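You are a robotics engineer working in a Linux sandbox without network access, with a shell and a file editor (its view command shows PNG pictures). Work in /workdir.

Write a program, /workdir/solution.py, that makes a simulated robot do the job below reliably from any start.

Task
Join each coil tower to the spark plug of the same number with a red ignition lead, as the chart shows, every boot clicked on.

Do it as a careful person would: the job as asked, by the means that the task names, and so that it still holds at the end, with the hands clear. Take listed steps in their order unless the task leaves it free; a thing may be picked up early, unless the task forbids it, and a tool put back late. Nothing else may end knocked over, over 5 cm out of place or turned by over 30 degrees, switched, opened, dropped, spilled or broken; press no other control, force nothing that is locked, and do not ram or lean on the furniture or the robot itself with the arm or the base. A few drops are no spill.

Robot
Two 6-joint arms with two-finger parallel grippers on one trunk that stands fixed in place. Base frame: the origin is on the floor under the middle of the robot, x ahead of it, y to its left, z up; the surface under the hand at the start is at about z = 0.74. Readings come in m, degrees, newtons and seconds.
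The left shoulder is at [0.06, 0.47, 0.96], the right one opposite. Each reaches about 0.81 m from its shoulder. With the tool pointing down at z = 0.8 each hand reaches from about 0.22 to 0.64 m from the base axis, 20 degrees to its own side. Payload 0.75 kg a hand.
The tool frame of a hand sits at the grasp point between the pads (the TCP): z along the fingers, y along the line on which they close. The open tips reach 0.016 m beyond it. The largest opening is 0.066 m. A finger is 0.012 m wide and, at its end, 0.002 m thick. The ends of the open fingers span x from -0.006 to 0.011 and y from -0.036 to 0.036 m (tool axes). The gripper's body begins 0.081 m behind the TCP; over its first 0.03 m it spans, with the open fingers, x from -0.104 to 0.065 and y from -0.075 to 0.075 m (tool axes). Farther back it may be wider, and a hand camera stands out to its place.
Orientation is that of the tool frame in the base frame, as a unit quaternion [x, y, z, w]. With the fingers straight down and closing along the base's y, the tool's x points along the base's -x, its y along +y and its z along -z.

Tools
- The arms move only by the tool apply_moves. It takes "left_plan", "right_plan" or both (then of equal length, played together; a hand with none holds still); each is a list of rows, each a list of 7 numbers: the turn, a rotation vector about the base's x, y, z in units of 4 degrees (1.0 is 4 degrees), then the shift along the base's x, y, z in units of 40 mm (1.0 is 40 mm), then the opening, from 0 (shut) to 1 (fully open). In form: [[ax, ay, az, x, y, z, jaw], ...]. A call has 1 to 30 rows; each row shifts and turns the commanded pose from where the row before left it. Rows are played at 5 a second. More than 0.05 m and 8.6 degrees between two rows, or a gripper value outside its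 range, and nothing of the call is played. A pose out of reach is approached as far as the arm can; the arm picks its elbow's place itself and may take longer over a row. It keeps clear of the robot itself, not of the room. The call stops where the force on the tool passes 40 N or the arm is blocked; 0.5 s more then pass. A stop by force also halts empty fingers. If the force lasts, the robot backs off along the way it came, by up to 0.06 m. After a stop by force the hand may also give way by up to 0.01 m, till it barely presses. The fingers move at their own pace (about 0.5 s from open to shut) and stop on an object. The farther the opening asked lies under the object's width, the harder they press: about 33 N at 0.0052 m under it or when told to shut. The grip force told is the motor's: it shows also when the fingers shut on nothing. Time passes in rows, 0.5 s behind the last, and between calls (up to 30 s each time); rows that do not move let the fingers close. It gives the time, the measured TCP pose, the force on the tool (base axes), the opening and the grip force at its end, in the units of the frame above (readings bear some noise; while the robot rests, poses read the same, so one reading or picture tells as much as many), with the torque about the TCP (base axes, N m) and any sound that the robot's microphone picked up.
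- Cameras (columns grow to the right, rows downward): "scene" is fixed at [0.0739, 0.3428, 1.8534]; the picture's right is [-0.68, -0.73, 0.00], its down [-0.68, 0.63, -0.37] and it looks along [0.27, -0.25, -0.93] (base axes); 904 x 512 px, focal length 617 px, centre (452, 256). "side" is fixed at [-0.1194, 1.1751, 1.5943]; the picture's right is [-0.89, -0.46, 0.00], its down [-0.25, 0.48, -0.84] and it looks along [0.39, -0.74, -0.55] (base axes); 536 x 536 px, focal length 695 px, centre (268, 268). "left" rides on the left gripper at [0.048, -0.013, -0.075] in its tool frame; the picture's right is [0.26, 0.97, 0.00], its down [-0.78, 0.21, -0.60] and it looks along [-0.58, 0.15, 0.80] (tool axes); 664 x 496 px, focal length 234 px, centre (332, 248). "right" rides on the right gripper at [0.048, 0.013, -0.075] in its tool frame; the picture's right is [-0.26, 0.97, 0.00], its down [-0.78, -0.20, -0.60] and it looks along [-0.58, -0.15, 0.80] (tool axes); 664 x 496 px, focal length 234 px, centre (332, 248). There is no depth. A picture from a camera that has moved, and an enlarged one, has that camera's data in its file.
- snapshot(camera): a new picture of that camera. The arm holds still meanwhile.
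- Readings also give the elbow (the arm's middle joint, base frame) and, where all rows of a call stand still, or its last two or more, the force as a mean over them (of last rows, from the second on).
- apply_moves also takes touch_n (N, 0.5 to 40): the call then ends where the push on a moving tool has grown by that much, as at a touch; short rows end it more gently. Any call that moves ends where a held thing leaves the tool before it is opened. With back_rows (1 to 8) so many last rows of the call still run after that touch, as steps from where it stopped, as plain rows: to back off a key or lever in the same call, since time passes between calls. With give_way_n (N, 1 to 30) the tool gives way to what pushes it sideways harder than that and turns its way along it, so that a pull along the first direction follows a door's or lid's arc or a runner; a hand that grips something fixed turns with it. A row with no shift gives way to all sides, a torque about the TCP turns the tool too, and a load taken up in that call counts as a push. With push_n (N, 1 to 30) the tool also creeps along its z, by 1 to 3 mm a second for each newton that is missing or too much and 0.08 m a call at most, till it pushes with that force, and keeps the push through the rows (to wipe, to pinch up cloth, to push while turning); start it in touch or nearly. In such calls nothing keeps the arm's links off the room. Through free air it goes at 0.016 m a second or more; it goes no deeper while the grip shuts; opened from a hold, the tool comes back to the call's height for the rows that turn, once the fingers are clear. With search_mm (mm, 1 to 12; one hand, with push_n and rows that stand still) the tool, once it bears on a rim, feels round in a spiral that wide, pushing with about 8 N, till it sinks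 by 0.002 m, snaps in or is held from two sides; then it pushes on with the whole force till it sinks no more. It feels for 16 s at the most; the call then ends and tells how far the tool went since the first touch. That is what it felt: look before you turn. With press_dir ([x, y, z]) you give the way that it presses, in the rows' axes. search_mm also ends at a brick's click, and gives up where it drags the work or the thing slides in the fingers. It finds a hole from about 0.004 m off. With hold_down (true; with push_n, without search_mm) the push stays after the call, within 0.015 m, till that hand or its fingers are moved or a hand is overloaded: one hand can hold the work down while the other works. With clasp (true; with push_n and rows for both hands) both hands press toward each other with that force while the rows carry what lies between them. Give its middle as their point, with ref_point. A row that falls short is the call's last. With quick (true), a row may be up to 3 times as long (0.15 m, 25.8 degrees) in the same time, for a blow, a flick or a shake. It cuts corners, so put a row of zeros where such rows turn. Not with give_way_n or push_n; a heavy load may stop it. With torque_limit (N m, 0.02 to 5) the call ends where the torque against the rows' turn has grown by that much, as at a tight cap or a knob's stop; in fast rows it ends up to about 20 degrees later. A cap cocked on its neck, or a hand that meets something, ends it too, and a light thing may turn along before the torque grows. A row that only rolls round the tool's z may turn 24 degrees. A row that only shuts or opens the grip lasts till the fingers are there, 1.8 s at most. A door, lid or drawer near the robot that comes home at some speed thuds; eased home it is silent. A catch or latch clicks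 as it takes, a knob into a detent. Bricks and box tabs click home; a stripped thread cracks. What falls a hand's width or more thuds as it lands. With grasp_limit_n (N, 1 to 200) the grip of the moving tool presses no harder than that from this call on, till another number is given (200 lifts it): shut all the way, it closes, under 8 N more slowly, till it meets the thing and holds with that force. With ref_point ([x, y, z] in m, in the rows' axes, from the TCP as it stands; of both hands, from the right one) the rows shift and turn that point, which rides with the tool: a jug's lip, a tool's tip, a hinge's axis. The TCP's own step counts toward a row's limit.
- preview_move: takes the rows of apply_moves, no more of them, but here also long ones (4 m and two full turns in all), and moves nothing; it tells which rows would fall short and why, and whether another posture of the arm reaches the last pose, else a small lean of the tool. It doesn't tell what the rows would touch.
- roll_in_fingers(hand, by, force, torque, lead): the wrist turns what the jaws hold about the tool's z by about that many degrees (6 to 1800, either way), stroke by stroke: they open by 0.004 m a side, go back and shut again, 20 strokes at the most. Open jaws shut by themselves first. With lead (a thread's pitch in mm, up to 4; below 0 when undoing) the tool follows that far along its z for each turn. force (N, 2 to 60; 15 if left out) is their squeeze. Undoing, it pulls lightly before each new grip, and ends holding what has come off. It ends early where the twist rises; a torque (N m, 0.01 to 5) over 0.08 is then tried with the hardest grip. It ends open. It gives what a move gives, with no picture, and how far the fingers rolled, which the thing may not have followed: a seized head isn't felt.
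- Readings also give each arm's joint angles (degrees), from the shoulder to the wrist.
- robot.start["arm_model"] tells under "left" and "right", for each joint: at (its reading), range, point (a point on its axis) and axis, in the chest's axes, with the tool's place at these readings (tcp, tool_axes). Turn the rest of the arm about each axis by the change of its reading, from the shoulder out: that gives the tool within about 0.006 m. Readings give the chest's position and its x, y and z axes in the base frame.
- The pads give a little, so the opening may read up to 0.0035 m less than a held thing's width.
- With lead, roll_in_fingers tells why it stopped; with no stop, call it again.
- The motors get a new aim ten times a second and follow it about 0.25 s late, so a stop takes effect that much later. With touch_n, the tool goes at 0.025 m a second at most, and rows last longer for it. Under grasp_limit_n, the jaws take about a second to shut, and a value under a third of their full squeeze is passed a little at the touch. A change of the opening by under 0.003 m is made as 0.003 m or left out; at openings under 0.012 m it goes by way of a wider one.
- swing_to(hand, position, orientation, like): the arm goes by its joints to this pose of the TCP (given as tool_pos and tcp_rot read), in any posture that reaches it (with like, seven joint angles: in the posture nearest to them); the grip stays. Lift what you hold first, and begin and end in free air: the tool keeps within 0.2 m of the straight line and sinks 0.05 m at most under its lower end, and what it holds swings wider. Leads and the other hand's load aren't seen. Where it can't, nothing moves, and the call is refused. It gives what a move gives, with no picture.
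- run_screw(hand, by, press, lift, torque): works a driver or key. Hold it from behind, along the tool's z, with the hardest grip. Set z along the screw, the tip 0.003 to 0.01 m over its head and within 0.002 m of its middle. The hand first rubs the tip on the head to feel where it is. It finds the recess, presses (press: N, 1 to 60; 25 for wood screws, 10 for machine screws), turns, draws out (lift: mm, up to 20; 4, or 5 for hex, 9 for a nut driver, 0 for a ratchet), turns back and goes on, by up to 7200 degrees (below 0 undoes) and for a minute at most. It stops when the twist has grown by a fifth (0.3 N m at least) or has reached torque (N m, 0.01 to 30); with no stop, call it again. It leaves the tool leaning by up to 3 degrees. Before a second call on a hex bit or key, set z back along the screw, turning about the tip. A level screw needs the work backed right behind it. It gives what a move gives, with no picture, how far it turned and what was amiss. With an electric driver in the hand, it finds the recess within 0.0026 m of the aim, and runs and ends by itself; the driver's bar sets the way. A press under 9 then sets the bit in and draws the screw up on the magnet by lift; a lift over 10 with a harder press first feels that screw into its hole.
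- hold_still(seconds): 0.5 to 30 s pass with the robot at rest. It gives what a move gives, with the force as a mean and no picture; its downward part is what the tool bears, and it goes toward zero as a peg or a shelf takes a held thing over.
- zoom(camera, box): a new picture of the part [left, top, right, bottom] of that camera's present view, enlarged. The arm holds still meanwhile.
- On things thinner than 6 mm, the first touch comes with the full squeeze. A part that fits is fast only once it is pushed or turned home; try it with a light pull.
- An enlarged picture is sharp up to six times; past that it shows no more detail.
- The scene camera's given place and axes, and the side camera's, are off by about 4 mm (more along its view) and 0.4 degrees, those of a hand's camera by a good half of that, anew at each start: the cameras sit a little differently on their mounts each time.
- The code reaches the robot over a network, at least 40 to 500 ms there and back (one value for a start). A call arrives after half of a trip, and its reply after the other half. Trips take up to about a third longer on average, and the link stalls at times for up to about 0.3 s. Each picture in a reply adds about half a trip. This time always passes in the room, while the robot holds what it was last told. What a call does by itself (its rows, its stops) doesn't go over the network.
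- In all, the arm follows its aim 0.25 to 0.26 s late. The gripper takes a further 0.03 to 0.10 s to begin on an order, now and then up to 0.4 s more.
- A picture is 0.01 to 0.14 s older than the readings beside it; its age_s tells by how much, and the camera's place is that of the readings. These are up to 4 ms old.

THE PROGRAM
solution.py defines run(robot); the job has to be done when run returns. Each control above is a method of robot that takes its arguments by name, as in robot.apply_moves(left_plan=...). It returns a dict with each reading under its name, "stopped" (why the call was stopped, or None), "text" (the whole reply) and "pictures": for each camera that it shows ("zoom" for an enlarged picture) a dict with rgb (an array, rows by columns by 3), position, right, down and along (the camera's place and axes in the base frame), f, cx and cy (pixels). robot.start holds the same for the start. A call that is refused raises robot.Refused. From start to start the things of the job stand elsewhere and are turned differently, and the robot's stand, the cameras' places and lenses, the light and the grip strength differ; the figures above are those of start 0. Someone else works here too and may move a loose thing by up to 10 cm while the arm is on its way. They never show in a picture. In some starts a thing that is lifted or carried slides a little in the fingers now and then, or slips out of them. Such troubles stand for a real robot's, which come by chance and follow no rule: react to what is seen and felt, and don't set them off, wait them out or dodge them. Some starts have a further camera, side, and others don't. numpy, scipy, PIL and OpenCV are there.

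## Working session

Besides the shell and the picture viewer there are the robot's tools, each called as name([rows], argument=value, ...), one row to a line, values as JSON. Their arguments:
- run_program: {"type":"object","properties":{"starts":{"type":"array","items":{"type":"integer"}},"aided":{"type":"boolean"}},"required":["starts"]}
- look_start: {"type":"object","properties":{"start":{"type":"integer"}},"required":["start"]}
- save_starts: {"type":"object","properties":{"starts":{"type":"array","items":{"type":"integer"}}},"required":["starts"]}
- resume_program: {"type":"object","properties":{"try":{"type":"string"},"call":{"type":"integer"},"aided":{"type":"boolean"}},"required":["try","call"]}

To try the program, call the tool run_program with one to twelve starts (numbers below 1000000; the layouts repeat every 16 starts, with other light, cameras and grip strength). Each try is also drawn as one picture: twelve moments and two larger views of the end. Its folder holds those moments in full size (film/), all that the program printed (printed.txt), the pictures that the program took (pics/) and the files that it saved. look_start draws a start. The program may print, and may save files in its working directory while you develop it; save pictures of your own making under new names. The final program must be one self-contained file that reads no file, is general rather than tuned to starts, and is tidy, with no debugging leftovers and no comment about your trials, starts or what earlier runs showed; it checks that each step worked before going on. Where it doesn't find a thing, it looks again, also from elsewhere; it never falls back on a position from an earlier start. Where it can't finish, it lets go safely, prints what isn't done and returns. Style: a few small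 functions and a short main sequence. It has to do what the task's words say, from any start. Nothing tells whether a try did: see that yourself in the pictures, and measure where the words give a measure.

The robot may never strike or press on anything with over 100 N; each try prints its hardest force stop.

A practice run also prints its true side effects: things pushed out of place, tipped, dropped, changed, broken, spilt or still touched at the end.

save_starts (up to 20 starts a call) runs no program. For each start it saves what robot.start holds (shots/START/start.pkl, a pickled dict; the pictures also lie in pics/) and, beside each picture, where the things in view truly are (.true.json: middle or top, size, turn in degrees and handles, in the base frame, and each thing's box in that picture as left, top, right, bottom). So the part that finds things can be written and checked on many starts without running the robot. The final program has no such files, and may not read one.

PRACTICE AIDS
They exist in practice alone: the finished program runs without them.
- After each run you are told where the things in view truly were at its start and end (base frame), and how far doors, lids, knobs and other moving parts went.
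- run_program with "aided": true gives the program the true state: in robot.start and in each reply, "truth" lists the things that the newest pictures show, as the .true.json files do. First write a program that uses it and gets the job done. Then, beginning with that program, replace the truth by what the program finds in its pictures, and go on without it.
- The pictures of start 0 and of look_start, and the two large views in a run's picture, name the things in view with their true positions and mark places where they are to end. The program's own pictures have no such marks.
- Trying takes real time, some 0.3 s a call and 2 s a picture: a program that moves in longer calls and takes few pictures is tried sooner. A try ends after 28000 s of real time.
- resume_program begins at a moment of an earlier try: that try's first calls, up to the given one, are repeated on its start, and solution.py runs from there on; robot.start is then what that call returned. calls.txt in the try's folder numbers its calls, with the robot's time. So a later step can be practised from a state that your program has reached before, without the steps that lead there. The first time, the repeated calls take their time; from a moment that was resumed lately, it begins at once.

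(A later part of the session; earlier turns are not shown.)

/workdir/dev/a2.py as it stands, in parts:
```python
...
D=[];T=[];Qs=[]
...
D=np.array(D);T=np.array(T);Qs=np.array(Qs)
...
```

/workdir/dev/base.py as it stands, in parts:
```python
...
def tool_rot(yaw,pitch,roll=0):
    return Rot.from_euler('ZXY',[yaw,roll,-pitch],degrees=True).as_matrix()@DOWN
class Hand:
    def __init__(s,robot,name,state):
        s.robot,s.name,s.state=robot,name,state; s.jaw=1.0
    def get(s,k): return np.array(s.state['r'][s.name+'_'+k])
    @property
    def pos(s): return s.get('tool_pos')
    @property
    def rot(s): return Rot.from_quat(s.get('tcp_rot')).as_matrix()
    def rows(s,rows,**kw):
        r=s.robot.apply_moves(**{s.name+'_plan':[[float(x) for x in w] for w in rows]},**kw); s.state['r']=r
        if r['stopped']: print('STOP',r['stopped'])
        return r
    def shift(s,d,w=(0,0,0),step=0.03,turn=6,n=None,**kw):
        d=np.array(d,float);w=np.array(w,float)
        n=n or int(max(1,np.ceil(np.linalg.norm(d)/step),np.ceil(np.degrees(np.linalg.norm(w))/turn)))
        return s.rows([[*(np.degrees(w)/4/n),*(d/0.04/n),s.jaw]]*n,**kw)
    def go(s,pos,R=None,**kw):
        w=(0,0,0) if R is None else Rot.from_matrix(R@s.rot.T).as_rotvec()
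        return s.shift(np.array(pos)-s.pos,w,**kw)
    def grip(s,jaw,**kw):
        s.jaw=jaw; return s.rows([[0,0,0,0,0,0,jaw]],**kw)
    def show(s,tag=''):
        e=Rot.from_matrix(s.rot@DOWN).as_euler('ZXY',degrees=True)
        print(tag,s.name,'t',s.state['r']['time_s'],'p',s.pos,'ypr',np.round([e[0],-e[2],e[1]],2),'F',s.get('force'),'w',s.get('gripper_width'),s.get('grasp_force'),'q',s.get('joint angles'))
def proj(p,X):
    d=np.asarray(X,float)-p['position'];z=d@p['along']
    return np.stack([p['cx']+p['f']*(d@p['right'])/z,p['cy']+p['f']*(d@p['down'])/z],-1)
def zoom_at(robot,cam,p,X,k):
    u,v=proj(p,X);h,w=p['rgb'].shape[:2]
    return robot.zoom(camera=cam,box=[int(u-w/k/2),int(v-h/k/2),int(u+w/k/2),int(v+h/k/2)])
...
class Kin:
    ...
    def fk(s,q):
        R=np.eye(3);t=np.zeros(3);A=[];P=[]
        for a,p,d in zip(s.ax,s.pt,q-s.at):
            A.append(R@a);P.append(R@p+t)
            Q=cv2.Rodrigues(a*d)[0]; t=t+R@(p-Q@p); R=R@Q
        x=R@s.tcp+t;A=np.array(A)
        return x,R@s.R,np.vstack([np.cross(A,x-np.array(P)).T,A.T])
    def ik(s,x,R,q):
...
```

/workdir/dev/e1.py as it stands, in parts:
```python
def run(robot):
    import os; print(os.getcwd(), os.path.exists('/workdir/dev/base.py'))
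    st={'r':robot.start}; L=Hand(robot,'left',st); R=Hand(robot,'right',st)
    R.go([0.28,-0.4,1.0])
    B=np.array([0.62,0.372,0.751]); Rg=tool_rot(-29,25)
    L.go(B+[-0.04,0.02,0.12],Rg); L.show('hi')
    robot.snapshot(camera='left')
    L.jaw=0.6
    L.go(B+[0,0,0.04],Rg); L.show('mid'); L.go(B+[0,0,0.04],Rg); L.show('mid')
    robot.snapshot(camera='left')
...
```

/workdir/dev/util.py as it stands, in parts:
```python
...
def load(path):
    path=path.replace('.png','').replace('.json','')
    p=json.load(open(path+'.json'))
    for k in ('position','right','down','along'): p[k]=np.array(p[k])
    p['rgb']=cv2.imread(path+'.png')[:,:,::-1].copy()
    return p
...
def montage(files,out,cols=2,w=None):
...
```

View /workdir/pics/a.png

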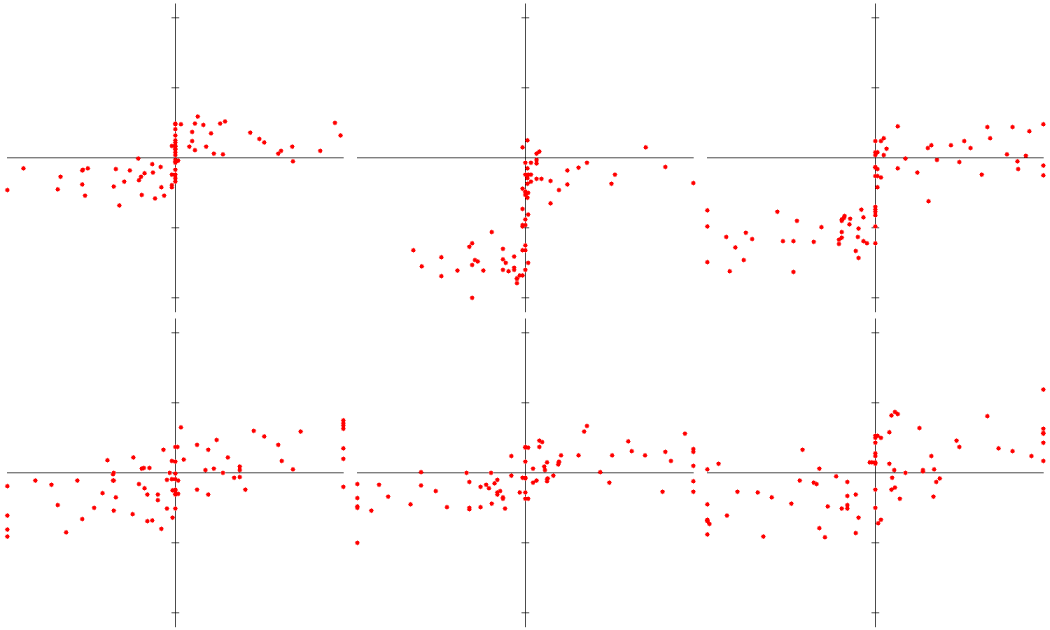

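View /workdir/pics/b.png

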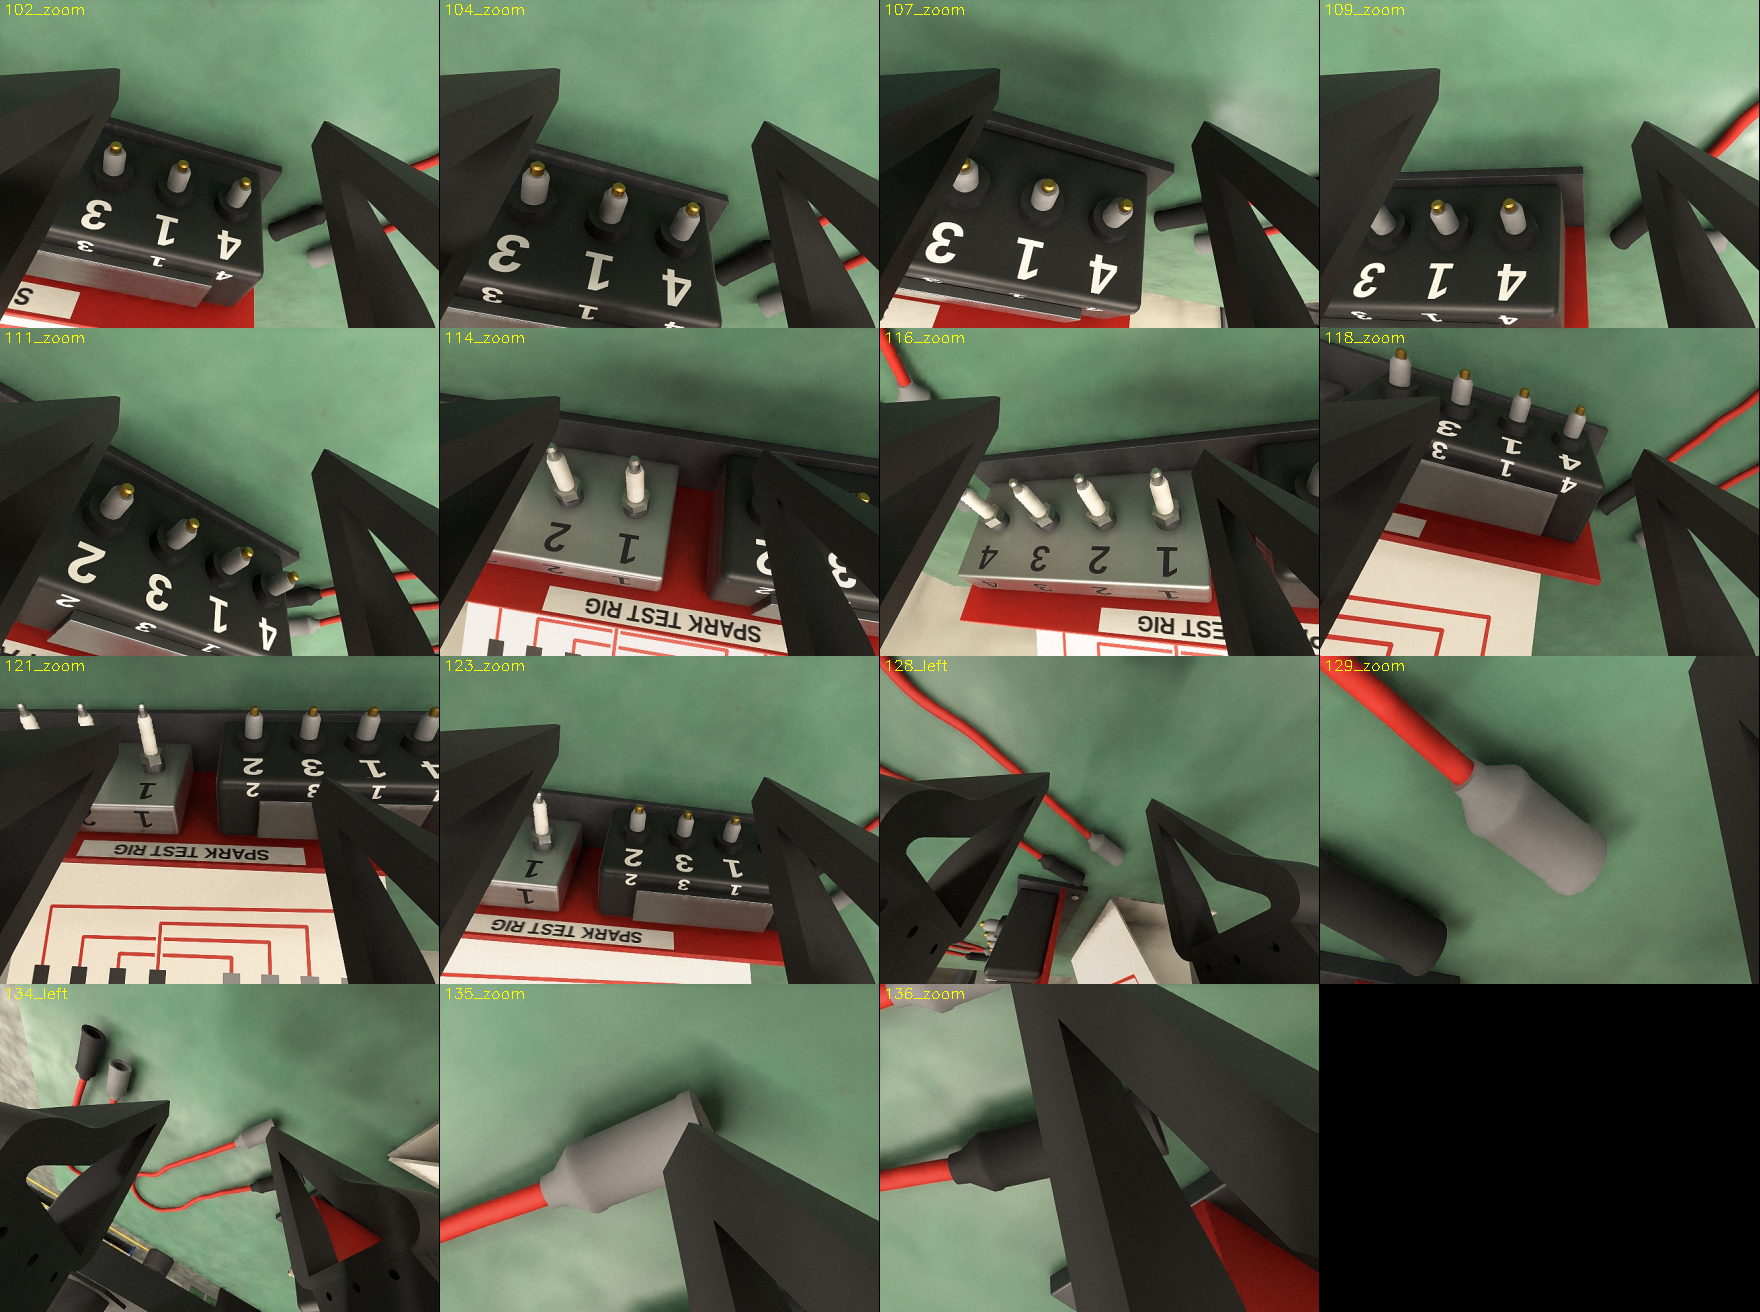

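```bash
cd /workdir; cat >> dev/a2.py <<'E'
mid=np.array([-0.03,-0.87,-0.52,-0.05,-0.07,-0.06]);half=np.array([0.29,0.65,0.59,0.27,0.22,0.35])
print()
for i in list(range(1,14))+list(range(46,72)):
    dq=Qs[i]-Qs[i-1]
    res=D[i]-mid-half*np.sign(dq)
    print(i,'dcmd',np.round(Qs[i]+D[i]-Qs[i-1]-D[i-1],1),'dq',np.round(dq,1),'res',' '.join('%5.2f'%r if abs(d)>0.15 else '  .  ' for r,d in zip(res,dq)))
E
python3 dev/a2.py | tail -39; python3 -c "
import cv2
a=cv2.imread('runs/004_start0/pics/134_left.png')[40:180,90:230]
b=cv2.imread('runs/004_start0/pics/104_zoom.png')[140:420,80:430]
c=cv2.imread('runs/004_start0/pics/114_zoom.png')[150:350,120:370]
import numpy as np
cv2.imwrite('pics/a.png',np.hstack([cv2.resize(x,(int(x.shape[1]*500/x.shape[0]),500),interpolation=cv2.INTER_CUBIC) for x in (a,b,c)]))"
```

```text
1 dcmd [-3.7  1.3  1.9  0.4 -6.4 -2.2] dq [-3.3  0.4  1.5  0.  -6.1 -1. ] res  0.13  0.14 -0.28   .   -0.08 -0.05
2 dcmd [ 6.4 -2.   5.  -4.7  0.7  9.6] dq [ 5.7 -0.8  4.7 -3.9  0.4  8. ] res  0.24  0.21 -0.02 -0.54 -0.26  0.89
3 dcmd [-3.8  1.4 -5.6  1.7  5.4 -6.7] dq [-3.1  0.4 -4.4  1.2  5.  -5.6] res  0.16 -0.08 -0.05 -0.54  0.14  0.53
4 dcmd [-0.9  1.4 -0.7  2.7 -4.2 -1.3] dq [-0.8  1.5 -0.9  2.3 -3.7 -1. ] res  0.11 -0.16  0.15 -0.13  0.10  0.27
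5 dcmd [ 3.3 -1.8  0.9 -0.   4.7  1.8] dq [ 2.7 -0.6  0.1 -0.1  4.3  1.7] res  0.10 -0.10   .     .    0.10 -0.28
6 dcmd [ 1.1 -0.4 -1.1 -4.1  3.1  4.8] dq [ 1.  -0.3 -0.4 -3.3  3.1  4. ] res  0.21 -0.21  0.25 -0.35  0.09  0.51
7 dcmd [ -6.    2.   -3.4  10.3  -1.5 -11.8] dq [ -5.4   0.9  -3.5   8.9  -1.1 -10.3] res  0.17 -0.44  0.33  0.48  0.13 -0.28
8 dcmd [-1.3 -1.4  3.  -2.  -5.1 -0.6] dq [-1.2 -0.3  2.  -1.  -4.9 -1. ] res  0.04 -0.28  0.10  0.01 -0.05  0.08
9 dcmd [ 6.5 -2.6  4.8 -8.1  1.7  9.6] dq [ 5.9 -3.   5.1 -8.2  1.2  8.8] res  0.05  0.09 -0.24  0.12  0.00  0.14
10 dcmd [-0.  0. -0.  0. -0. -0.] dq [ 0.  -0.1  0.1 -0.1  0.   0. ] res   .     .     .     .     .     .  
11 dcmd [ 0. -0. -0. -0.  0. -0.] dq [0. 0. 0. 0. 0. 0.] res   .     .     .     .     .     .  
12 dcmd [-0.6  1.2 -6.6  8.3  4.  -7.2] dq [ 0.   0.1 -5.2  7.6  3.7 -6.1] res   .     .   -0.51  0.40  0.30 -0.27
13 dcmd [-6.3  0.3  2.9  1.5 -7.  -3.4] dq [-6.1 -0.1  1.9  1.9 -6.1 -3.7] res -0.15   .   -0.69 -0.01 -0.21  0.05
46 dcmd [ 0.  0.  0. -0. -0.  0.] dq [ 0.   0.   0.2 -0.6 -0.2  0.5] res   .     .    0.17  0.00  0.01 -0.16
47 dcmd [-0.  0.  0.  0.  0.  0.] dq [0. 0. 0. 0. 0. 0.] res   .     .     .     .     .     .  
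48 dcmd [ -4.9  -0.9  -7.3  18.2   8.6 -20.7] dq [ -4.2   0.1  -6.3  17.1   8.4 -19.7] res -0.13   .    0.36  0.52 -0.28 -0.47
49 dcmd [-0.4 -1.7  4.2 -2.4 -3.2  2.3] dq [-0.8 -1.7  3.2 -1.  -2.8  0.6] res  0.23  0.03  0.17 -0.38 -0.21  0.53
50 dcmd [ 1.5  1.9 -3.9 -0.6  3.2  0.8] dq [ 0.8  0.4 -2.8 -0.5  2.7  0.8] res  0.32  0.19  0.21 -0.49 -0.15  0.54
51 dcmd [-0.8 -1.8  4.5 -1.4 -3.5  1.2] dq [ 0.  -0.4  3.8 -2.2 -3.2  2.2] res   .    0.11 -0.32  0.32  0.03 -0.43
52 dcmd [ 0.4  0.9 -1.5 -0.   0.6 -0.1] dq [ 0.   0.  -0.9  0.1  0.3  0. ] res   .     .    0.23   .   -0.09   .  
53 dcmd [-1.5  1.1 -1.7  1.6 -0.3 -2.1] dq [-1.3  0.9 -1.3  1.4 -0.5 -2.2] res  0.30 -0.11 -0.12 -0.16  0.53  0.27
54 dcmd [ 2.1  0.4 -0.5 -0.3  2.4  1.2] dq [ 1.6  0.4 -0.6 -0.2  2.1  1.1] res  0.23 -0.09 -0.03  0.32  0.44 -0.29
55 dcmd [-0.   0.2  1.7 -2.1 -2.7  2.2] dq [ 0.   0.2  0.4 -1.5 -1.6  1.6] res   .   -0.12  0.06 -0.28 -0.20  0.34
56 dcmd [-0.8 -1.5  0.4  2.8  0.6 -2.1] dq [-0.1 -0.2  0.3  2.3  0.3 -1.4] res   .   -0.16  0.21 -0.29 -0.29  0.35
57 dcmd [ 0.9 -0.3  0.1 -2.4  1.   2.3] dq [ 0.2 -0.4  0.3 -2.1  0.5  2. ] res  0.21 -0.08 -0.04 -0.03  0.22 -0.05
58 dcmd [ 0. -0. -0.  0.  0.  0.] dq [ 0.   0.   0.  -0.1  0.   0. ] res   .     .     .     .     .     .  
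59 dcmd [ 0.  0.  0.  0. -0.  0.] dq [0. 0. 0. 0. 0. 0.] res   .     .     .     .     .     .  
60 dcmd [-2.1 -0.2 -0.8  4.3 -1.7 -5.2] dq [-1.3 -0.1  0.   3.7 -1.  -4. ] res -0.00   .     .    0.17 -0.03 -0.50
61 dcmd [ 2.   0.9 -0.8 -2.6  2.5  2.7] dq [ 1.3 -0.1 -0.6 -2.4  1.9  2.1] res  0.09   .    0.10  0.49  0.09 -0.64
62 dcmd [-0.3  0.3 -1.2  0.3  0.5 -0.7] dq [ 0.1  0.1 -1.2  0.3  0.7 -0.7] res   .     .    0.05 -0.04 -0.06  0.09
63 dcmd [ 0.1 -1.5  3.1 -1.2 -1.7  2.1] dq [-0.1 -0.3  1.9 -1.1 -1.4  1.7] res   .   -0.21  0.07  0.39  0.12 -0.25
64 dcmd [-0.7  1.2 -2.2  2.   0.9 -2.9] dq [-0.1 -0.1 -1.2  2.1  0.8 -2.7] res   .     .    0.20 -0.29 -0.24  0.29
65 dcmd [ 0.8  0.2 -0.7  0.2  0.8  0.4] dq [ 0.   0.1 -0.4  0.   0.7  0. ] res   .     .   -0.08   .   -0.12   .  
66 dcmd [-0.2 -0.8  1.  -0.9 -1.2  1.3] dq [ 0.  -0.1  0.  -0.1 -0.9  0.7] res   .     .     .     .    0.03  0.57
67 dcmd [-1.2  0.7  0.1  0.6 -0.8 -1.5] dq [-0.5  0.1  0.2 -0.4 -1.   0.1] res -0.11   .   -0.36  0.64  0.19   .  
68 dcmd [ 0.4  1.1 -0.5 -1.8  1.   0.7] dq [ 0.   1.2  0.  -1.3  0.8 -0.2] res   .   -0.25   .    0.15 -0.01  0.56
69 dcmd [-0.  -0.4 -0.7  2.1  0.8 -0.7] dq [ 0.   0.  -0.3  1.5  0.5  0. ] res   .     .   -0.11  0.25  0.31   .  
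70 dcmd [-0.  0.  0. -0. -0.  0.] dq [0.  0.  0.  0.1 0.1 0. ] res   .     .     .     .     .     .  
71 dcmd [-0. -0.  0. -0. -0. -0.] dq [0. 0. 0. 0. 0. 0.] res   .     .     .     .     .     .  
```

View /workdir/pics/a.png

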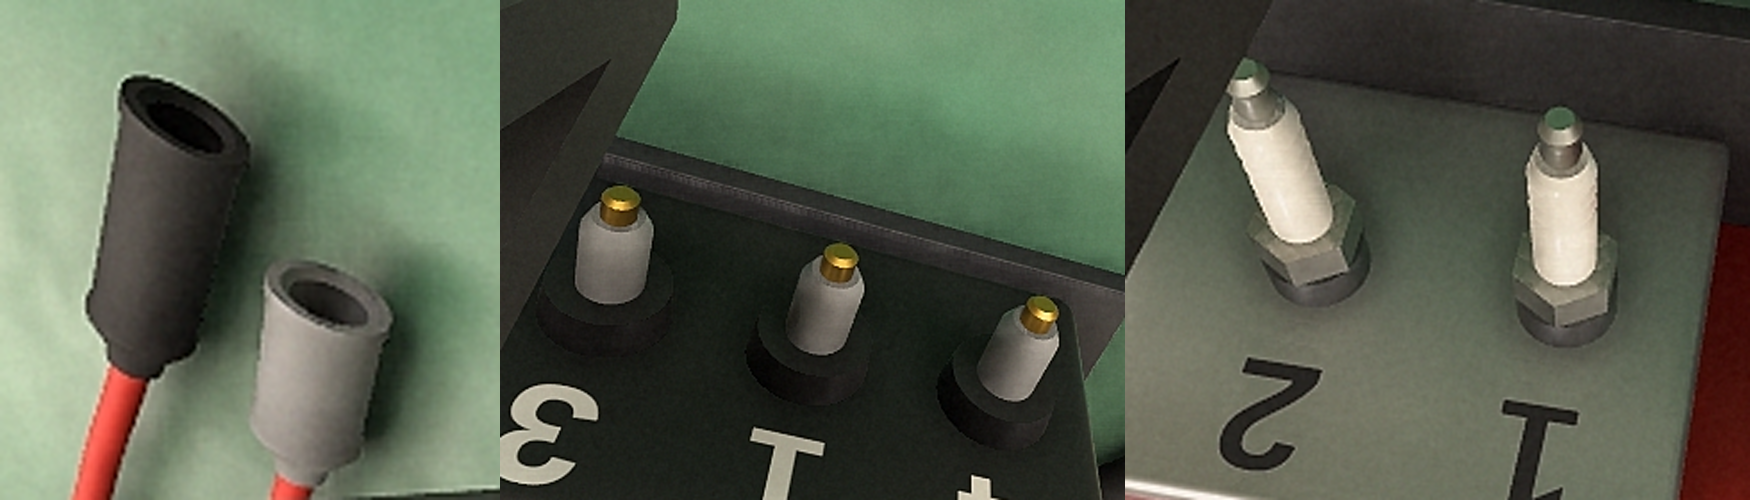

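```bash
cd /workdir; python3 - <<'E'
s=open('dev/base.py').read()
s=s.replace("s.robot,s.name,s.state=robot,name,state; s.jaw=1.0","""s.robot,s.name,s.state=robot,name,state; s.jaw=1.0
        s.K=Kin(MODEL[name] if MODEL else robot.start['arm_model'][name],np.array(robot.start['chest position'])); s.side=np.zeros(6)
    @property
    def q(s): return s.K.ik(s.pos,s.rot,np.radians(s.get('joint angles')[Kin.J]))[0]
    def servo(s,pos,R,tol=0.0008,n=8,verbose=False,**kw):
        for i in range(n):
            err=np.array(pos)-s.pos; ang=np.degrees(np.linalg.norm(Rot.from_matrix(R@s.rot.T).as_rotvec()))
            if verbose: print('  servo',i,np.round(err*1000,1),round(ang,2),np.round(s.side,1))
            if np.linalg.norm(err)<tol and ang<0.8: return i
            qa=s.q; qt,e=s.K.ik(np.array(pos),R,qa); want=qt-qa
            goal=np.where(np.abs(want)>np.radians([0.04,0.04,0.05,0.15,0.1,0.3]),np.sign(want),0.5*s.side)
            dq=np.where(np.abs(goal)==1,want,0)+HALF*(goal-s.side)
            x,Q,_=s.K.fk(qa+dq); x0,Q0,_=s.K.fk(qa)
            s.shift(x-x0,Rot.from_matrix(Q@Q0.T).as_rotvec(),**kw)
            mv=s.q-qa
            s.side=np.where(np.abs(mv)>np.radians([0.06,0.06,0.06,0.2,0.12,0.2]),np.sign(mv),np.clip(s.side+dq/HALF,-0.7,0.7))
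        return n""")
s=s.replace("class Hand:","HALF=np.radians([0.29,0.65,0.59,0.27,0.22,0.35])\nMODEL=pickle.load(open('/workdir/shots/0/start.pkl','rb'))['arm_model']\nclass Hand:")
open('dev/base.py','w').write(s)
E
cat > dev/e3.py <<'E'
def near(robot,X,kind):
    r=robot.snapshot(camera='scene')
    b=[t for t in r['truth'] if t['name'].startswith(kind)]
    t=min(b,key=lambda t:np.linalg.norm(np.array(t['centre'])-X)); print('  truth',t['centre'],t['yaw'],t['tilt'],'rel',np.array(t['centre'])-X); return np.array(t['centre'])
def extra(r): print('   ',r['stopped'],{k:v for k,v in r.items() if not k.startswith(('left_','right_','chest','pict','text','truth','left j','right j','stopped'))})
def run(robot):
    st={'r':robot.start}; L=Hand(robot,'left',st); R=Hand(robot,'right',st)
    R.go([0.28,-0.4,1.0])
    B=np.array([0.62,0.372,0.751]); Rg=tool_rot(-29,25); a=np.array([0.875,-0.485,0])
    L.jaw=0.6
    L.go(B+[-0.04,0.02,0.12],Rg)
    L.servo(B+[0,0,0.04]-0.003*a,Rg,tol=0.002,verbose=True)
    L.servo(B+[0,0,0.005]-0.003*a,Rg,tol=0.001,verbose=True,step=0.01)
    L.grip(0); L.show('grip'); near(robot,L.pos,'grey')
    L.go(B+[-0.02,0,0.08],Rg); Q=tool_rot(0,25)
    L.go([0.44,0.3,0.83],Q); L.servo([0.46,0.242,0.803],Q,verbose=True); L.show('pre')
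    off=near(robot,L.pos,'grey')-L.pos
    T=np.array([0.503,0.241,0.796])
    L.servo(T-[0.022+0.012,0,0]-off,Q,verbose=True); L.show('pre'); off=near(robot,L.pos,'grey')-L.pos
    robot.zoom(camera='left',box=[250,150,410,350])
    zoom_at(robot,'side',robot.start['pictures']['side'],[0.49,0.24,0.80],6)
    L.servo(T-[0.022-0.002,0,0]-off,Q,verbose=True,n=4); L.show('pre'); near(robot,L.pos,'grey')
    robot.zoom(camera='left',box=[250,150,410,350])
    zoom_at(robot,'side',robot.start['pictures']['side'],[0.49,0.24,0.80],6)
    for i in range(8):
        r=L.shift([0.008,0,0],n=2); L.show('push'); extra(r); near(robot,L.pos,'grey')
        if r['stopped'] or 'click' in r['text']: print(r['text'][-300:]); break
    robot.zoom(camera='left',box=[250,150,410,350])
    zoom_at(robot,'side',robot.start['pictures']['side'],[0.49,0.24,0.80],6)
E
cat dev/base.py dev/e3.py > solution.py
```

```text
(no output)
```

run_program(starts=[0], aided=true)

```text
start 0: the program ran to its end; ended at 39 s after 52 calls; force stops 1, the hardest at 44 N; side effects: ht lead2 coil is still touched; picture: runs/005_start0/film.png
truly, at the start (base frame, m): red ignition lead middle [0.447, 0.582, 0.746]; grey coil boot middle [0.584, 0.53, 0.751], turned 82.0 degrees; black plug boot middle [0.591, 0.567, 0.75], turned 73.0 degrees; red ignition lead middle [0.476, 0.415, 0.744]; grey coil boot middle [0.62, 0.372, 0.75], turned -119.0 degrees; black plug boot middle [0.585, 0.318, 0.749], turned -119.0 degrees; red ignition lead middle [0.316, -0.101, 0.746]; grey coil boot middle [0.472, -0.12, 0.75], turned -109.0 degrees; black plug boot middle [0.423, -0.202, 0.75], turned -118.0 degrees; red ignition lead middle [0.422, -0.192, 0.744]; grey coil boot middle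 [0.572, -0.174, 0.75], turned -96.0 degrees; black plug boot middle [0.559, -0.237, 0.749], turned -94.0 degrees
truly, at the end (base frame, m): red ignition lead middle [0.447, 0.582, 0.746]; grey coil boot middle [0.584, 0.53, 0.751], turned 82.0 degrees; black plug boot middle [0.591, 0.567, 0.75], turned 73.0 degrees; red ignition lead middle [0.369, 0.21, 0.75]; grey coil boot middle [0.509, 0.226, 0.802], turned -87.0 degrees; black plug boot middle [0.443, 0.319, 0.75], turned -27.0 degrees; red ignition lead middle [0.316, -0.101, 0.746]; grey coil boot middle [0.472, -0.12, 0.75], turned -109.0 degrees; black plug boot middle [0.423, -0.202, 0.75], turned -118.0 degrees; red ignition lead middle [0.422, -0.192, 0.744]; grey coil boot middle [0.572, -0.174, 0.75], turned -96.0 degrees; black plug boot middle [0.559, -0.237, 0.749], turned -94.0 degrees; ignition lead chart middle [0.78, 0.059, 0.873], turned -86.0 degrees
1 [0.9 0.4 0.8] 0.4 [-1.  1. -1.  1.  1. -1.]
  servo 2 [ 0.2 -0.5  1.3] 0.46 [-1.  -0.7  1.   1.  -1.  -1. ]
  servo 3 [-0.7 -1.8 -0.8] 0.51 [ 1. -1.  1. -1.  1.  1.]
pre left t 31.9 p [0.4833 0.2385 0.808 ] ypr [-0.54 25.43 -0.82] F [-4.9  2.5  1.5] w 0.0187 32.7 q [ 34.1  27.8   0.  106.4 -29.9  27.   58.3]
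  truth [0.485, 0.237, 0.799] -87.0 96 rel [ 0.0017 -0.0015 -0.009 ]
push left t 33.1 p [0.4841 0.2373 0.8075] ypr [-0.35 24.6  -0.51] F [-20.2   8.6  10. ] w 0.0187 32.6 q [ 34.1  28.3   0.  105.4 -28.2  28.3  56.7]
    None {'time_s': 33.1}
  truth [0.485, 0.236, 0.799] -87.0 98 rel [ 0.0009 -0.0013 -0.0085]
push left t 34.1 p [0.4857 0.2356 0.8002] ypr [-0.58 23.54  0.  ] F [-20.7   8.6   5.3] w 0.0187 33.4 q [ 34.1  29.8   0.  104.  -27.1  29.   55.3]
    None {'time_s': 34.1}
  truth [0.485, 0.234, 0.792] -86.0 116 rel [-0.0007 -0.0016 -0.0082]
push left t 35.1 p [0.5038 0.2314 0.8088] ypr [-1.17 25.55 -1.03] F [-7.7  2.7  3.7] w 0.0187 33.3 q [ 33.1  30.4   0.  101.2 -26.5  28.6  53.5]
    None {'time_s': 35.1}
  truth [0.504, 0.23, 0.801] -87.0 117 rel [ 0.0002 -0.0014 -0.0078]
push left t 36.2 p [0.5086 0.2281 0.8096] ypr [-1.53 25.31 -1.07] F [-10.7   3.5   6.7] w 0.0187 33.1 q [ 33.   31.2   0.   99.6 -25.3  29.3  51.8]
    None {'time_s': 36.2}
  truth [0.509, 0.227, 0.802] -87.0 117 rel [ 0.0004 -0.0011 -0.0076]
push left t 37.2 p [0.5096 0.2279 0.8095] ypr [-1.38 24.35 -0.41] F [-25.9   8.9  15.2] w 0.0187 33.0 q [ 33.   31.7   0.   98.3 -24.   31.1  50.3]
    None {'time_s': 37.2}
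  truth [0.509, 0.227, 0.802] -87.0 116 rel [-0.0006 -0.0009 -0.0075]
STOP stopped in row 2 (left hand): the force on the tool passed its limit at 44 N (the readings are from after the stop); the commanded pose is now the measured one
push left t 38.3 p [0.5098 0.228  0.8097] ypr [-1.14 23.65  0.12] F [-2.6  0.9  6.2] w 0.0187 33.3 q [ 33.1  32.    0.   97.4 -23.4  32.6  49.7]
    stopped in row 2 (left hand): the force on the tool passed its limit at 44 N (the readings are from after the stop); the commanded pose is now the measured one {'time_s': 38.3, 'stops so far': '1, the hardest at 44 N'}
  truth [0.509, 0.226, 0.802] -87.0 116 rel [-0.0008 -0.002  -0.0077]
n: [-0.0003, 0.0, 0.9598]
chest axes: [[1.0, -0.0001, 0.0003], [0.0001, 1.0, 0.0], [-0.0003, 0.0, 1.0]]
stops so far: 1, the hardest at 44 N
stopped in row 2 (left hand): the force on the tool passed its limit at 44 N (the readings are from after the stop); the commanded pose is now the measured one
```

```bash
cd /workdir; d=$(ls -d runs/* | tail -1); head -45 $d/printed.txt | cut -c1-170; python3 -c "
import sys; sys.path.insert(0,'dev')
from util import *
f=sorted(glob.glob('$d/pics/*zoom.png'))
montage(f[0::2]+f[1::2],'pics/b.png',3,500)
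"
```

```text
  servo 0 [ 46.6 -14.9 -77.8] 1.83 [0. 0. 0. 0. 0. 0.]
  servo 1 [-3.1 -2.4  6.2] 0.22 [ 1.  1. -1.  1. -1. -1.]
  servo 2 [ 2.3 -1.2  3.2] 0.55 [ 1. -1.  1. -1.  1.  1.]
  servo 3 [-1.   0.6 -1.2] 0.79 [ 1.  -1.  -1.   1.   0.5  1. ]
  servo 0 [ -1.    0.6 -36.2] 0.79 [ 1.  -1.  -1.   1.   0.5  1. ]
  servo 1 [-3.2  0.9 -8.7] 1.4 [ 0.5  1.   1.   1.  -1.  -1. ]
  servo 2 [-1.1 -0.2 -1.6] 0.65 [-1.  1. -1. -1.  1.  1.]
  servo 3 [-2.2 -0.5 -1.2] 0.65 [ 1.   0.5  1.  -1.  -1.   1. ]
  servo 4 [-1.8 -0.1 -1.6] 0.74 [0.5 0.2 0.7 1.  1.  1. ]
  servo 5 [-1.2 -0.  -1.5] 0.34 [ 0.2  0.7  0.7  0.5  1.  -1. ]
  servo 6 [-0.8  0.1 -1.5] 0.88 [ 0.1  0.7  1.   0.2  0.7 -1. ]
  servo 7 [-1.1 -0.  -1.7] 0.52 [ 0.1  0.7 -1.  -1.   1.   1. ]
grip left t 17.5 p [0.6197 0.38   0.7575] ypr [-28.15  25.75  -0.1 ] F [ 7.3  1.5 12. ] w 0.0187 32.7 q [  5.8  45.2   0.   84.5  20.7  27.9 -38.8]
  truth [0.624, 0.382, 0.75] -114.0 90 rel [ 0.0043  0.002  -0.0075]
  servo 0 [ 16.7 -55.4 -34.1] 1.07 [-1. -1.  1.  1. -1. -1.]
  servo 1 [3.9 1.5 0.4] 0.88 [ 1.  1. -1. -1.  1.  1.]
  servo 2 [-1.5  0.8  0.6] 0.46 [-1.  1. -1.  1. -1. -1.]
  servo 3 [ 1.1 -3.   1.9] 0.55 [ 0.7 -1.   1.  -1.   1.   1. ]
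  servo 4 [-0.9  3.  -1.3] 0.57 [ 1.  -0.7 -1.   0.7 -1.   1. ]
  servo 5 [1.5 1.3 0.7] 0.82 [-1.  -0.3  1.   1.  -0.5 -1. ]
  servo 6 [-2.1 -1.4 -1. ] 0.24 [-1.  -0.2 -1.  -1.   1.   1. ]
  servo 7 [ 0.4 -1.2  1. ] 0.42 [ 0.7 -0.1  1.  -0.5 -1.   1. ]
pre left t 27.0 p [0.4598 0.2413 0.804 ] ypr [-0.26 24.96  0.41] F [-2.3  1.9 -1.7] w 0.0187 32.9 q [ 36.1  26.    0.  110.8 -34.1  26.8  64.1]
  truth [0.461, 0.24, 0.795] -87.0 96 rel [ 0.0012 -0.0013 -0.009 ]
  servo 0 [8. 1. 1.] 0.49 [ 1.  -0.  -1.  -0.2  1.  -1. ]
  servo 1 [1.7 0.2 0.7] 0.35 [-1.  1. -1.  1. -1. -1.]
  servo 2 [-0.5  0.  -0.4] 0.36 [-0.5  1.  -1.   0.5  1.  -0.5]
pre left t 28.6 p [0.4683 0.2423 0.8054] ypr [ 0.36 24.96  0.04] F [-3.4  2.8  0.6] w 0.0187 33.0 q [ 35.1  26.6   0.  109.2 -32.2  27.3  62.1]
  truth [0.47, 0.241, 0.796] -86.0 96 rel [ 0.0017 -0.0013 -0.0094]
  servo 0 [13.  0.  0.] 0.36 [-0.5  1.  -1.   0.5  1.  -0.5]
  servo 1 [0.9 0.4 0.8] 0.4 [-1.  1. -1.  1.  1. -1.]
  servo 2 [ 0.2 -0.5  1.3] 0.46 [-1.  -0.7  1.   1.  -1.  -1. ]
  servo 3 [-0.7 -1.8 -0.8] 0.51 [ 1. -1.  1. -1.  1.  1.]
pre left t 31.9 p [0.4833 0.2385 0.808 ] ypr [-0.54 25.43 -0.82] F [-4.9  2.5  1.5] w 0.0187 32.7 q [ 34.1  27.8   0.  106.4 -29.9  27.   58.3]
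  truth [0.485, 0.237, 0.799] -87.0 96 rel [ 0.0017 -0.0015 -0.009 ]
push left t 33.1 p [0.4841 0.2373 0.8075] ypr [-0.35 24.6  -0.51] F [-20.2   8.6  10. ] w 0.0187 32.6 q [ 34.1  28.3   0.  105.4 -28.2  28.3  56.7]
    None {'time_s': 33.1}
  truth [0.485, 0.236, 0.799] -87.0 98 rel [ 0.0009 -0.0013 -0.0085]
push left t 34.1 p [0.4857 0.2356 0.8002] ypr [-0.58 23.54  0.  ] F [-20.7   8.6   5.3] w 0.0187 33.4 q [ 34.1  29.8   0.  104.  -27.1  29.   55.3]
    None {'time_s': 34.1}
  truth [0.485, 0.234, 0.792] -86.0 116 rel [-0.0007 -0.0016 -0.0082]
push left t 35.1 p [0.5038 0.2314 0.8088] ypr [-1.17 25.55 -1.03] F [-7.7  2.7  3.7] w 0.0187 33.3 q [ 33.1  30.4   0.  101.2 -26.5  28.6  53.5]
    None {'time_s': 35.1}
  truth [0.504, 0.23, 0.801] -87.0 117 rel [ 0.0002 -0.0014 -0.0078]
push left t 36.2 p [0.5086 0.2281 0.8096] ypr [-1.53 25.31 -1.07] F [-10.7   3.5   6.7] w 0.0187 33.1 q [ 33.   31.2   0.   99.6 -25.3  29.3  51.8]
```

View /workdir/pics/b.png

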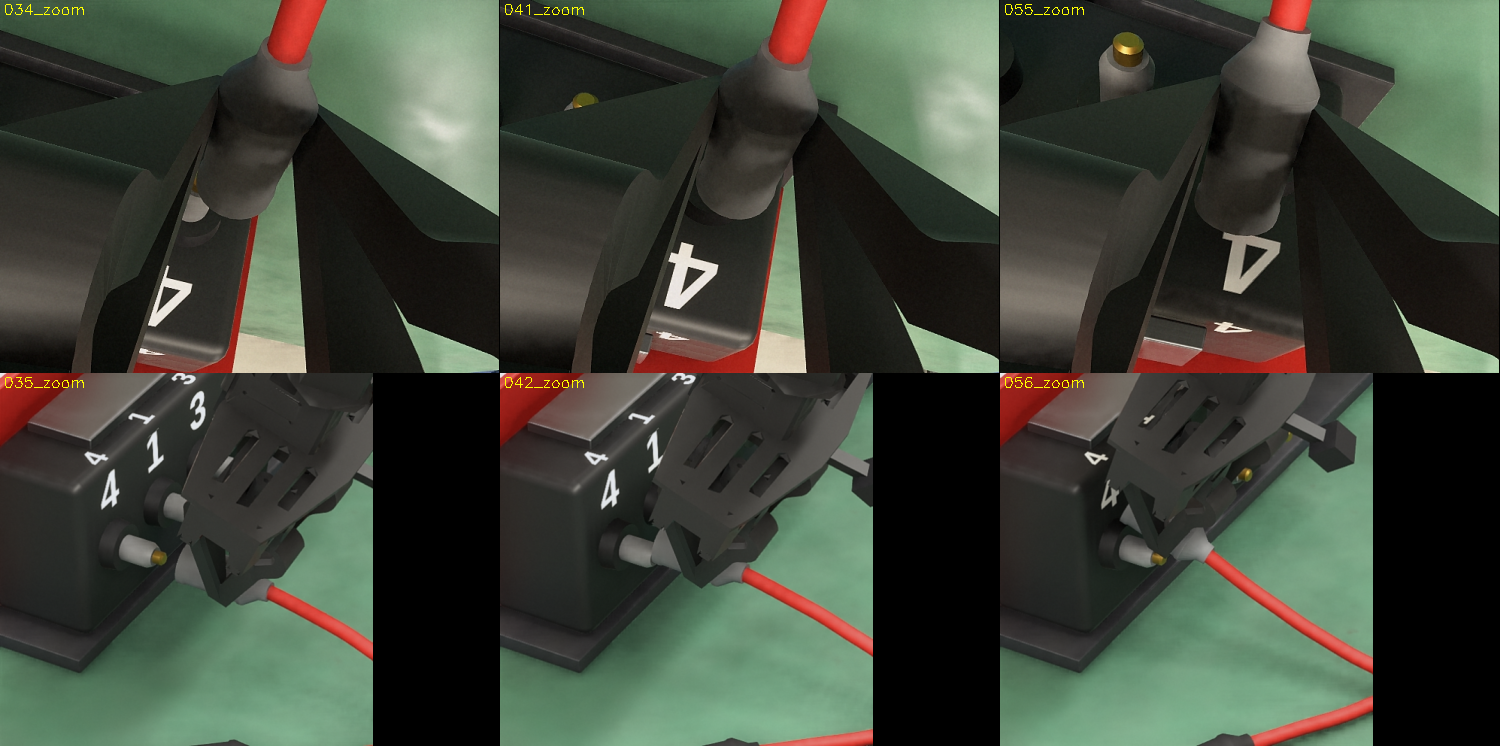

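```bash
cd /workdir
cat > dev/ba1.py <<'E'
import sys; sys.path.insert(0,'dev')
from util import *
from scipy.optimize import least_squares
from scipy.spatial.transform import Rotation as Rot
np.set_printoptions(precision=4,suppress=True,linewidth=200)
d='runs/004_start0/pics/'; k=664/440
# rough clicks in the montage, refined below. T=tower tip, D=tower digit, P=plug tip, E=plug digit (index from the left)
clicks={102:((0,0),dict(T2=(116,147),T1=(183,166),T0=(245,183),D2=(96,214),D1=(167,229),D0=(229,245))),
104:((440,0),dict(T2=(537,167),T1=(618,188),T0=(693,208),D2=(509,253),D1=(599,270),D0=(677,287))),
107:((880,0),dict(T1=(1048,186),T0=(1126,206),D2=(944,242),D1=(1028,259),D0=(1103,273))),
109:((1320,0),dict(T1=(1437,206),T0=(1509,205),D2=(1368,280),D1=(1439,281),D0=(1511,282))),
111:((0,328),dict(T3=(127,489),T2=(193,524),T1=(247,553),T0=(293,577),D3=(86,563),D2=(157,593),D1=(219,614),D0=(267,634))),
114:((440,328),dict(P1=(553,447),P0=(635,460),E1=(557,537),E0=(628,548))),
116:((880,328),dict(P2=(1014,481),P1=(1079,477),P0=(1156,471),E3=(988,556),E2=(1039,558),E1=(1098,560),E0=(1167,561))),
118:((1320,328),dict(T3=(1401,352),T2=(1466,372),T1=(1525,391),T0=(1581,409),D2=(1448,427),D1=(1512,446),D0=(1569,461))),
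121:((0,656),dict(P2=(22,706),P1=(82,706),P0=(141,706),T3=(254,711),T2=(314,711),T1=(374,711),T0=(433,711),D3=(253,766),D2=(313,767),D1=(374,768),E0=(146,790))),
123:((440,656),dict(P0=(540,795),T3=(639,808),T2=(687,814),T1=(735,820),D3=(633,857),D2=(683,863),D1=(731,868),E0=(534,868)))}
cams=[];obs=[]
def centroid(p,u,v,dark,r=34):
    g=p['rgb'].astype(float).mean(2); x0,y0=int(max(u-r,0)),int(max(v-r,0)); s=g[y0:int(v+r),x0:int(u+r)]
    c=g[int(v-10):int(v+10),int(u-10):int(u+10)]; t=(c.min()+c.max())/2
    m=(s<t) if dark else (s>t); n,l,st,ce=cv2.connectedComponentsWithStats(m.astype(np.uint8))
    i=min([i for i in range(1,n) if st[i,4]>40],key=lambda i:np.hypot(ce[i,0]+x0-u,ce[i,1]+y0-v))
    return ce[i,0]+x0+.5,ce[i,1]+y0+.5
for n,(o,c) in clicks.items():
    p=load(d+f'{n}_zoom'); cams.append(p); p['name']=d+f'{n}_zoom'
    for f,(u,v) in c.items():
        u,v=(u-o[0]+.5)*k,(v-o[1]+.5)*k
        if f[0] in 'DE': u,v=centroid(p,u,v,f[0]=='E')
        obs.append((len(cams)-1,f,u,v))
d='runs/002_start0/pics/'
for n,c in {'003':dict(T0=(323,485),T1=(395,425),T2=(466,368),T3=(536,312),P0=(675,205),P1=(749,145),P2=(822,85),P3=(894,27),D0=(273,414),D1=(347,357),D2=(418,299),D3=(489,241),E0=(594,97),E1=(668,37)),
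 '004':dict(P0=(372,444),P1=(447,384),P2=(519,325),P3=(591,267),E0=(290,337),E1=(366,276),E2=(440,216),E3=(512,157),D3=(186,483)),
 '005':dict(T0=(218,430),T1=(274,376),T2=(327,323),T3=(378,272),D0=(152,340),D1=(209,294),D2=(264,242),D3=(317,194),E0=(366,90))}.items():
    p=load(d+f'{n}_zoom'); cams.append(p); p['name']=d+f'{n}_zoom'
    for f,(u,v) in c.items():
        if f[0] in 'DE': u,v=centroid(p,u,v,f[0]=='E')
        obs.append((len(cams)-1,f,u,v))
O=np.array([0.505,0.066,0.743])
def pts(x):
    P={}
    for i in range(4):
        P[f'T{i}']=np.array([0,0.175-0.04*i,0.055]); P[f'P{i}']=np.array([x[0],x[1]-x[2]*i,x[3]])
        P[f'D{i}']=np.array([x[4],x[6+i],x[10+i]]); P[f'E{i}']=np.array([x[5],x[14+i],x[18+i]])
    return P
x0=np.r_[0,-.025,.045,.055,.03,.05,.175,.135,.095,.055,[.08]*4,-.025,-.07,-.115,-.16,[.08]*4,np.zeros(6*len(cams))]
def cam(x,i):
    p=dict(cams[i]);c=x[22+6*i:28+6*i];R=Rot.from_rotvec(c[3:]).as_matrix()
    p['position']=p['position']-O+c[:3]
    for a in('right','down','along'): p[a]=R@p[a]
    return p
def res(x):
    P=pts(x);C=[cam(x,i) for i in range(len(cams))]
    c=x[22:].reshape(-1,6);w=np.array([[100,100,100,15,15,15]]*10+[[200,200,200,150,150,150]]*3)
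    return np.r_[np.concatenate([proj(C[i],P[f])-(u,v) for i,f,u,v in obs]),(c*w).ravel()]
r=least_squares(res,x0,loss='soft_l1');x=r.x
print(np.round(x[:22]*1000,1)); print('rms',np.sqrt(np.mean(r.fun[:2*len(obs)]**2)))
for i in range(len(cams)): print(i,np.round(x[22+6*i:25+6*i]*1000,1),np.round(np.degrees(x[25+6*i:28+6*i]),2))
pickle.dump([cam(x,i) for i in range(len(cams))],open('dev/cams.pkl','wb'))
E
python3 dev/ba1.py
```

```text
[  -1.7  -24.8   44.7   53.1   26.6   50.5  174.3  135.2   94.5   54.9   84.6   84.1   84.9   84.4  -24.7  -69.6 -114.7 -159.4   83.3   83.8   84.3   84.1]
rms 0.4692889692767952
0 [-5.2 -0.3  9. ] [-2.1   0.47  4.26]
1 [-5.   1.4  7.4] [-1.49  0.33  4.08]
2 [-6.7  2.1  3.4] [-2.94 -1.24  3.5 ]
3 [-7.4  2.1  5.7] [-1.91 -0.45  4.  ]
4 [-2.9  0.9  9.6] [-2.04  1.11  4.12]
5 [-7.9  0.5  8.7] [-2.96  1.1   3.83]
6 [-7.   1.4  8. ] [-2.76  1.22  3.52]
7 [-8.8  3.8  6.7] [-2.03 -0.79  3.28]
8 [-3.4  1.3 10.5] [-1.91  1.9   3.38]
9 [-1.2  4.2 13.7] [-2.12  2.24  3.02]
10 [-1.3  0.2  6.6] [-0.   -0.01  0.06]
11 [-0.7  1.4  2.5] [-0.12 -0.06  0.04]
12 [-0.1  1.2  0.5] [ 0.02 -0.1  -0.07]
```

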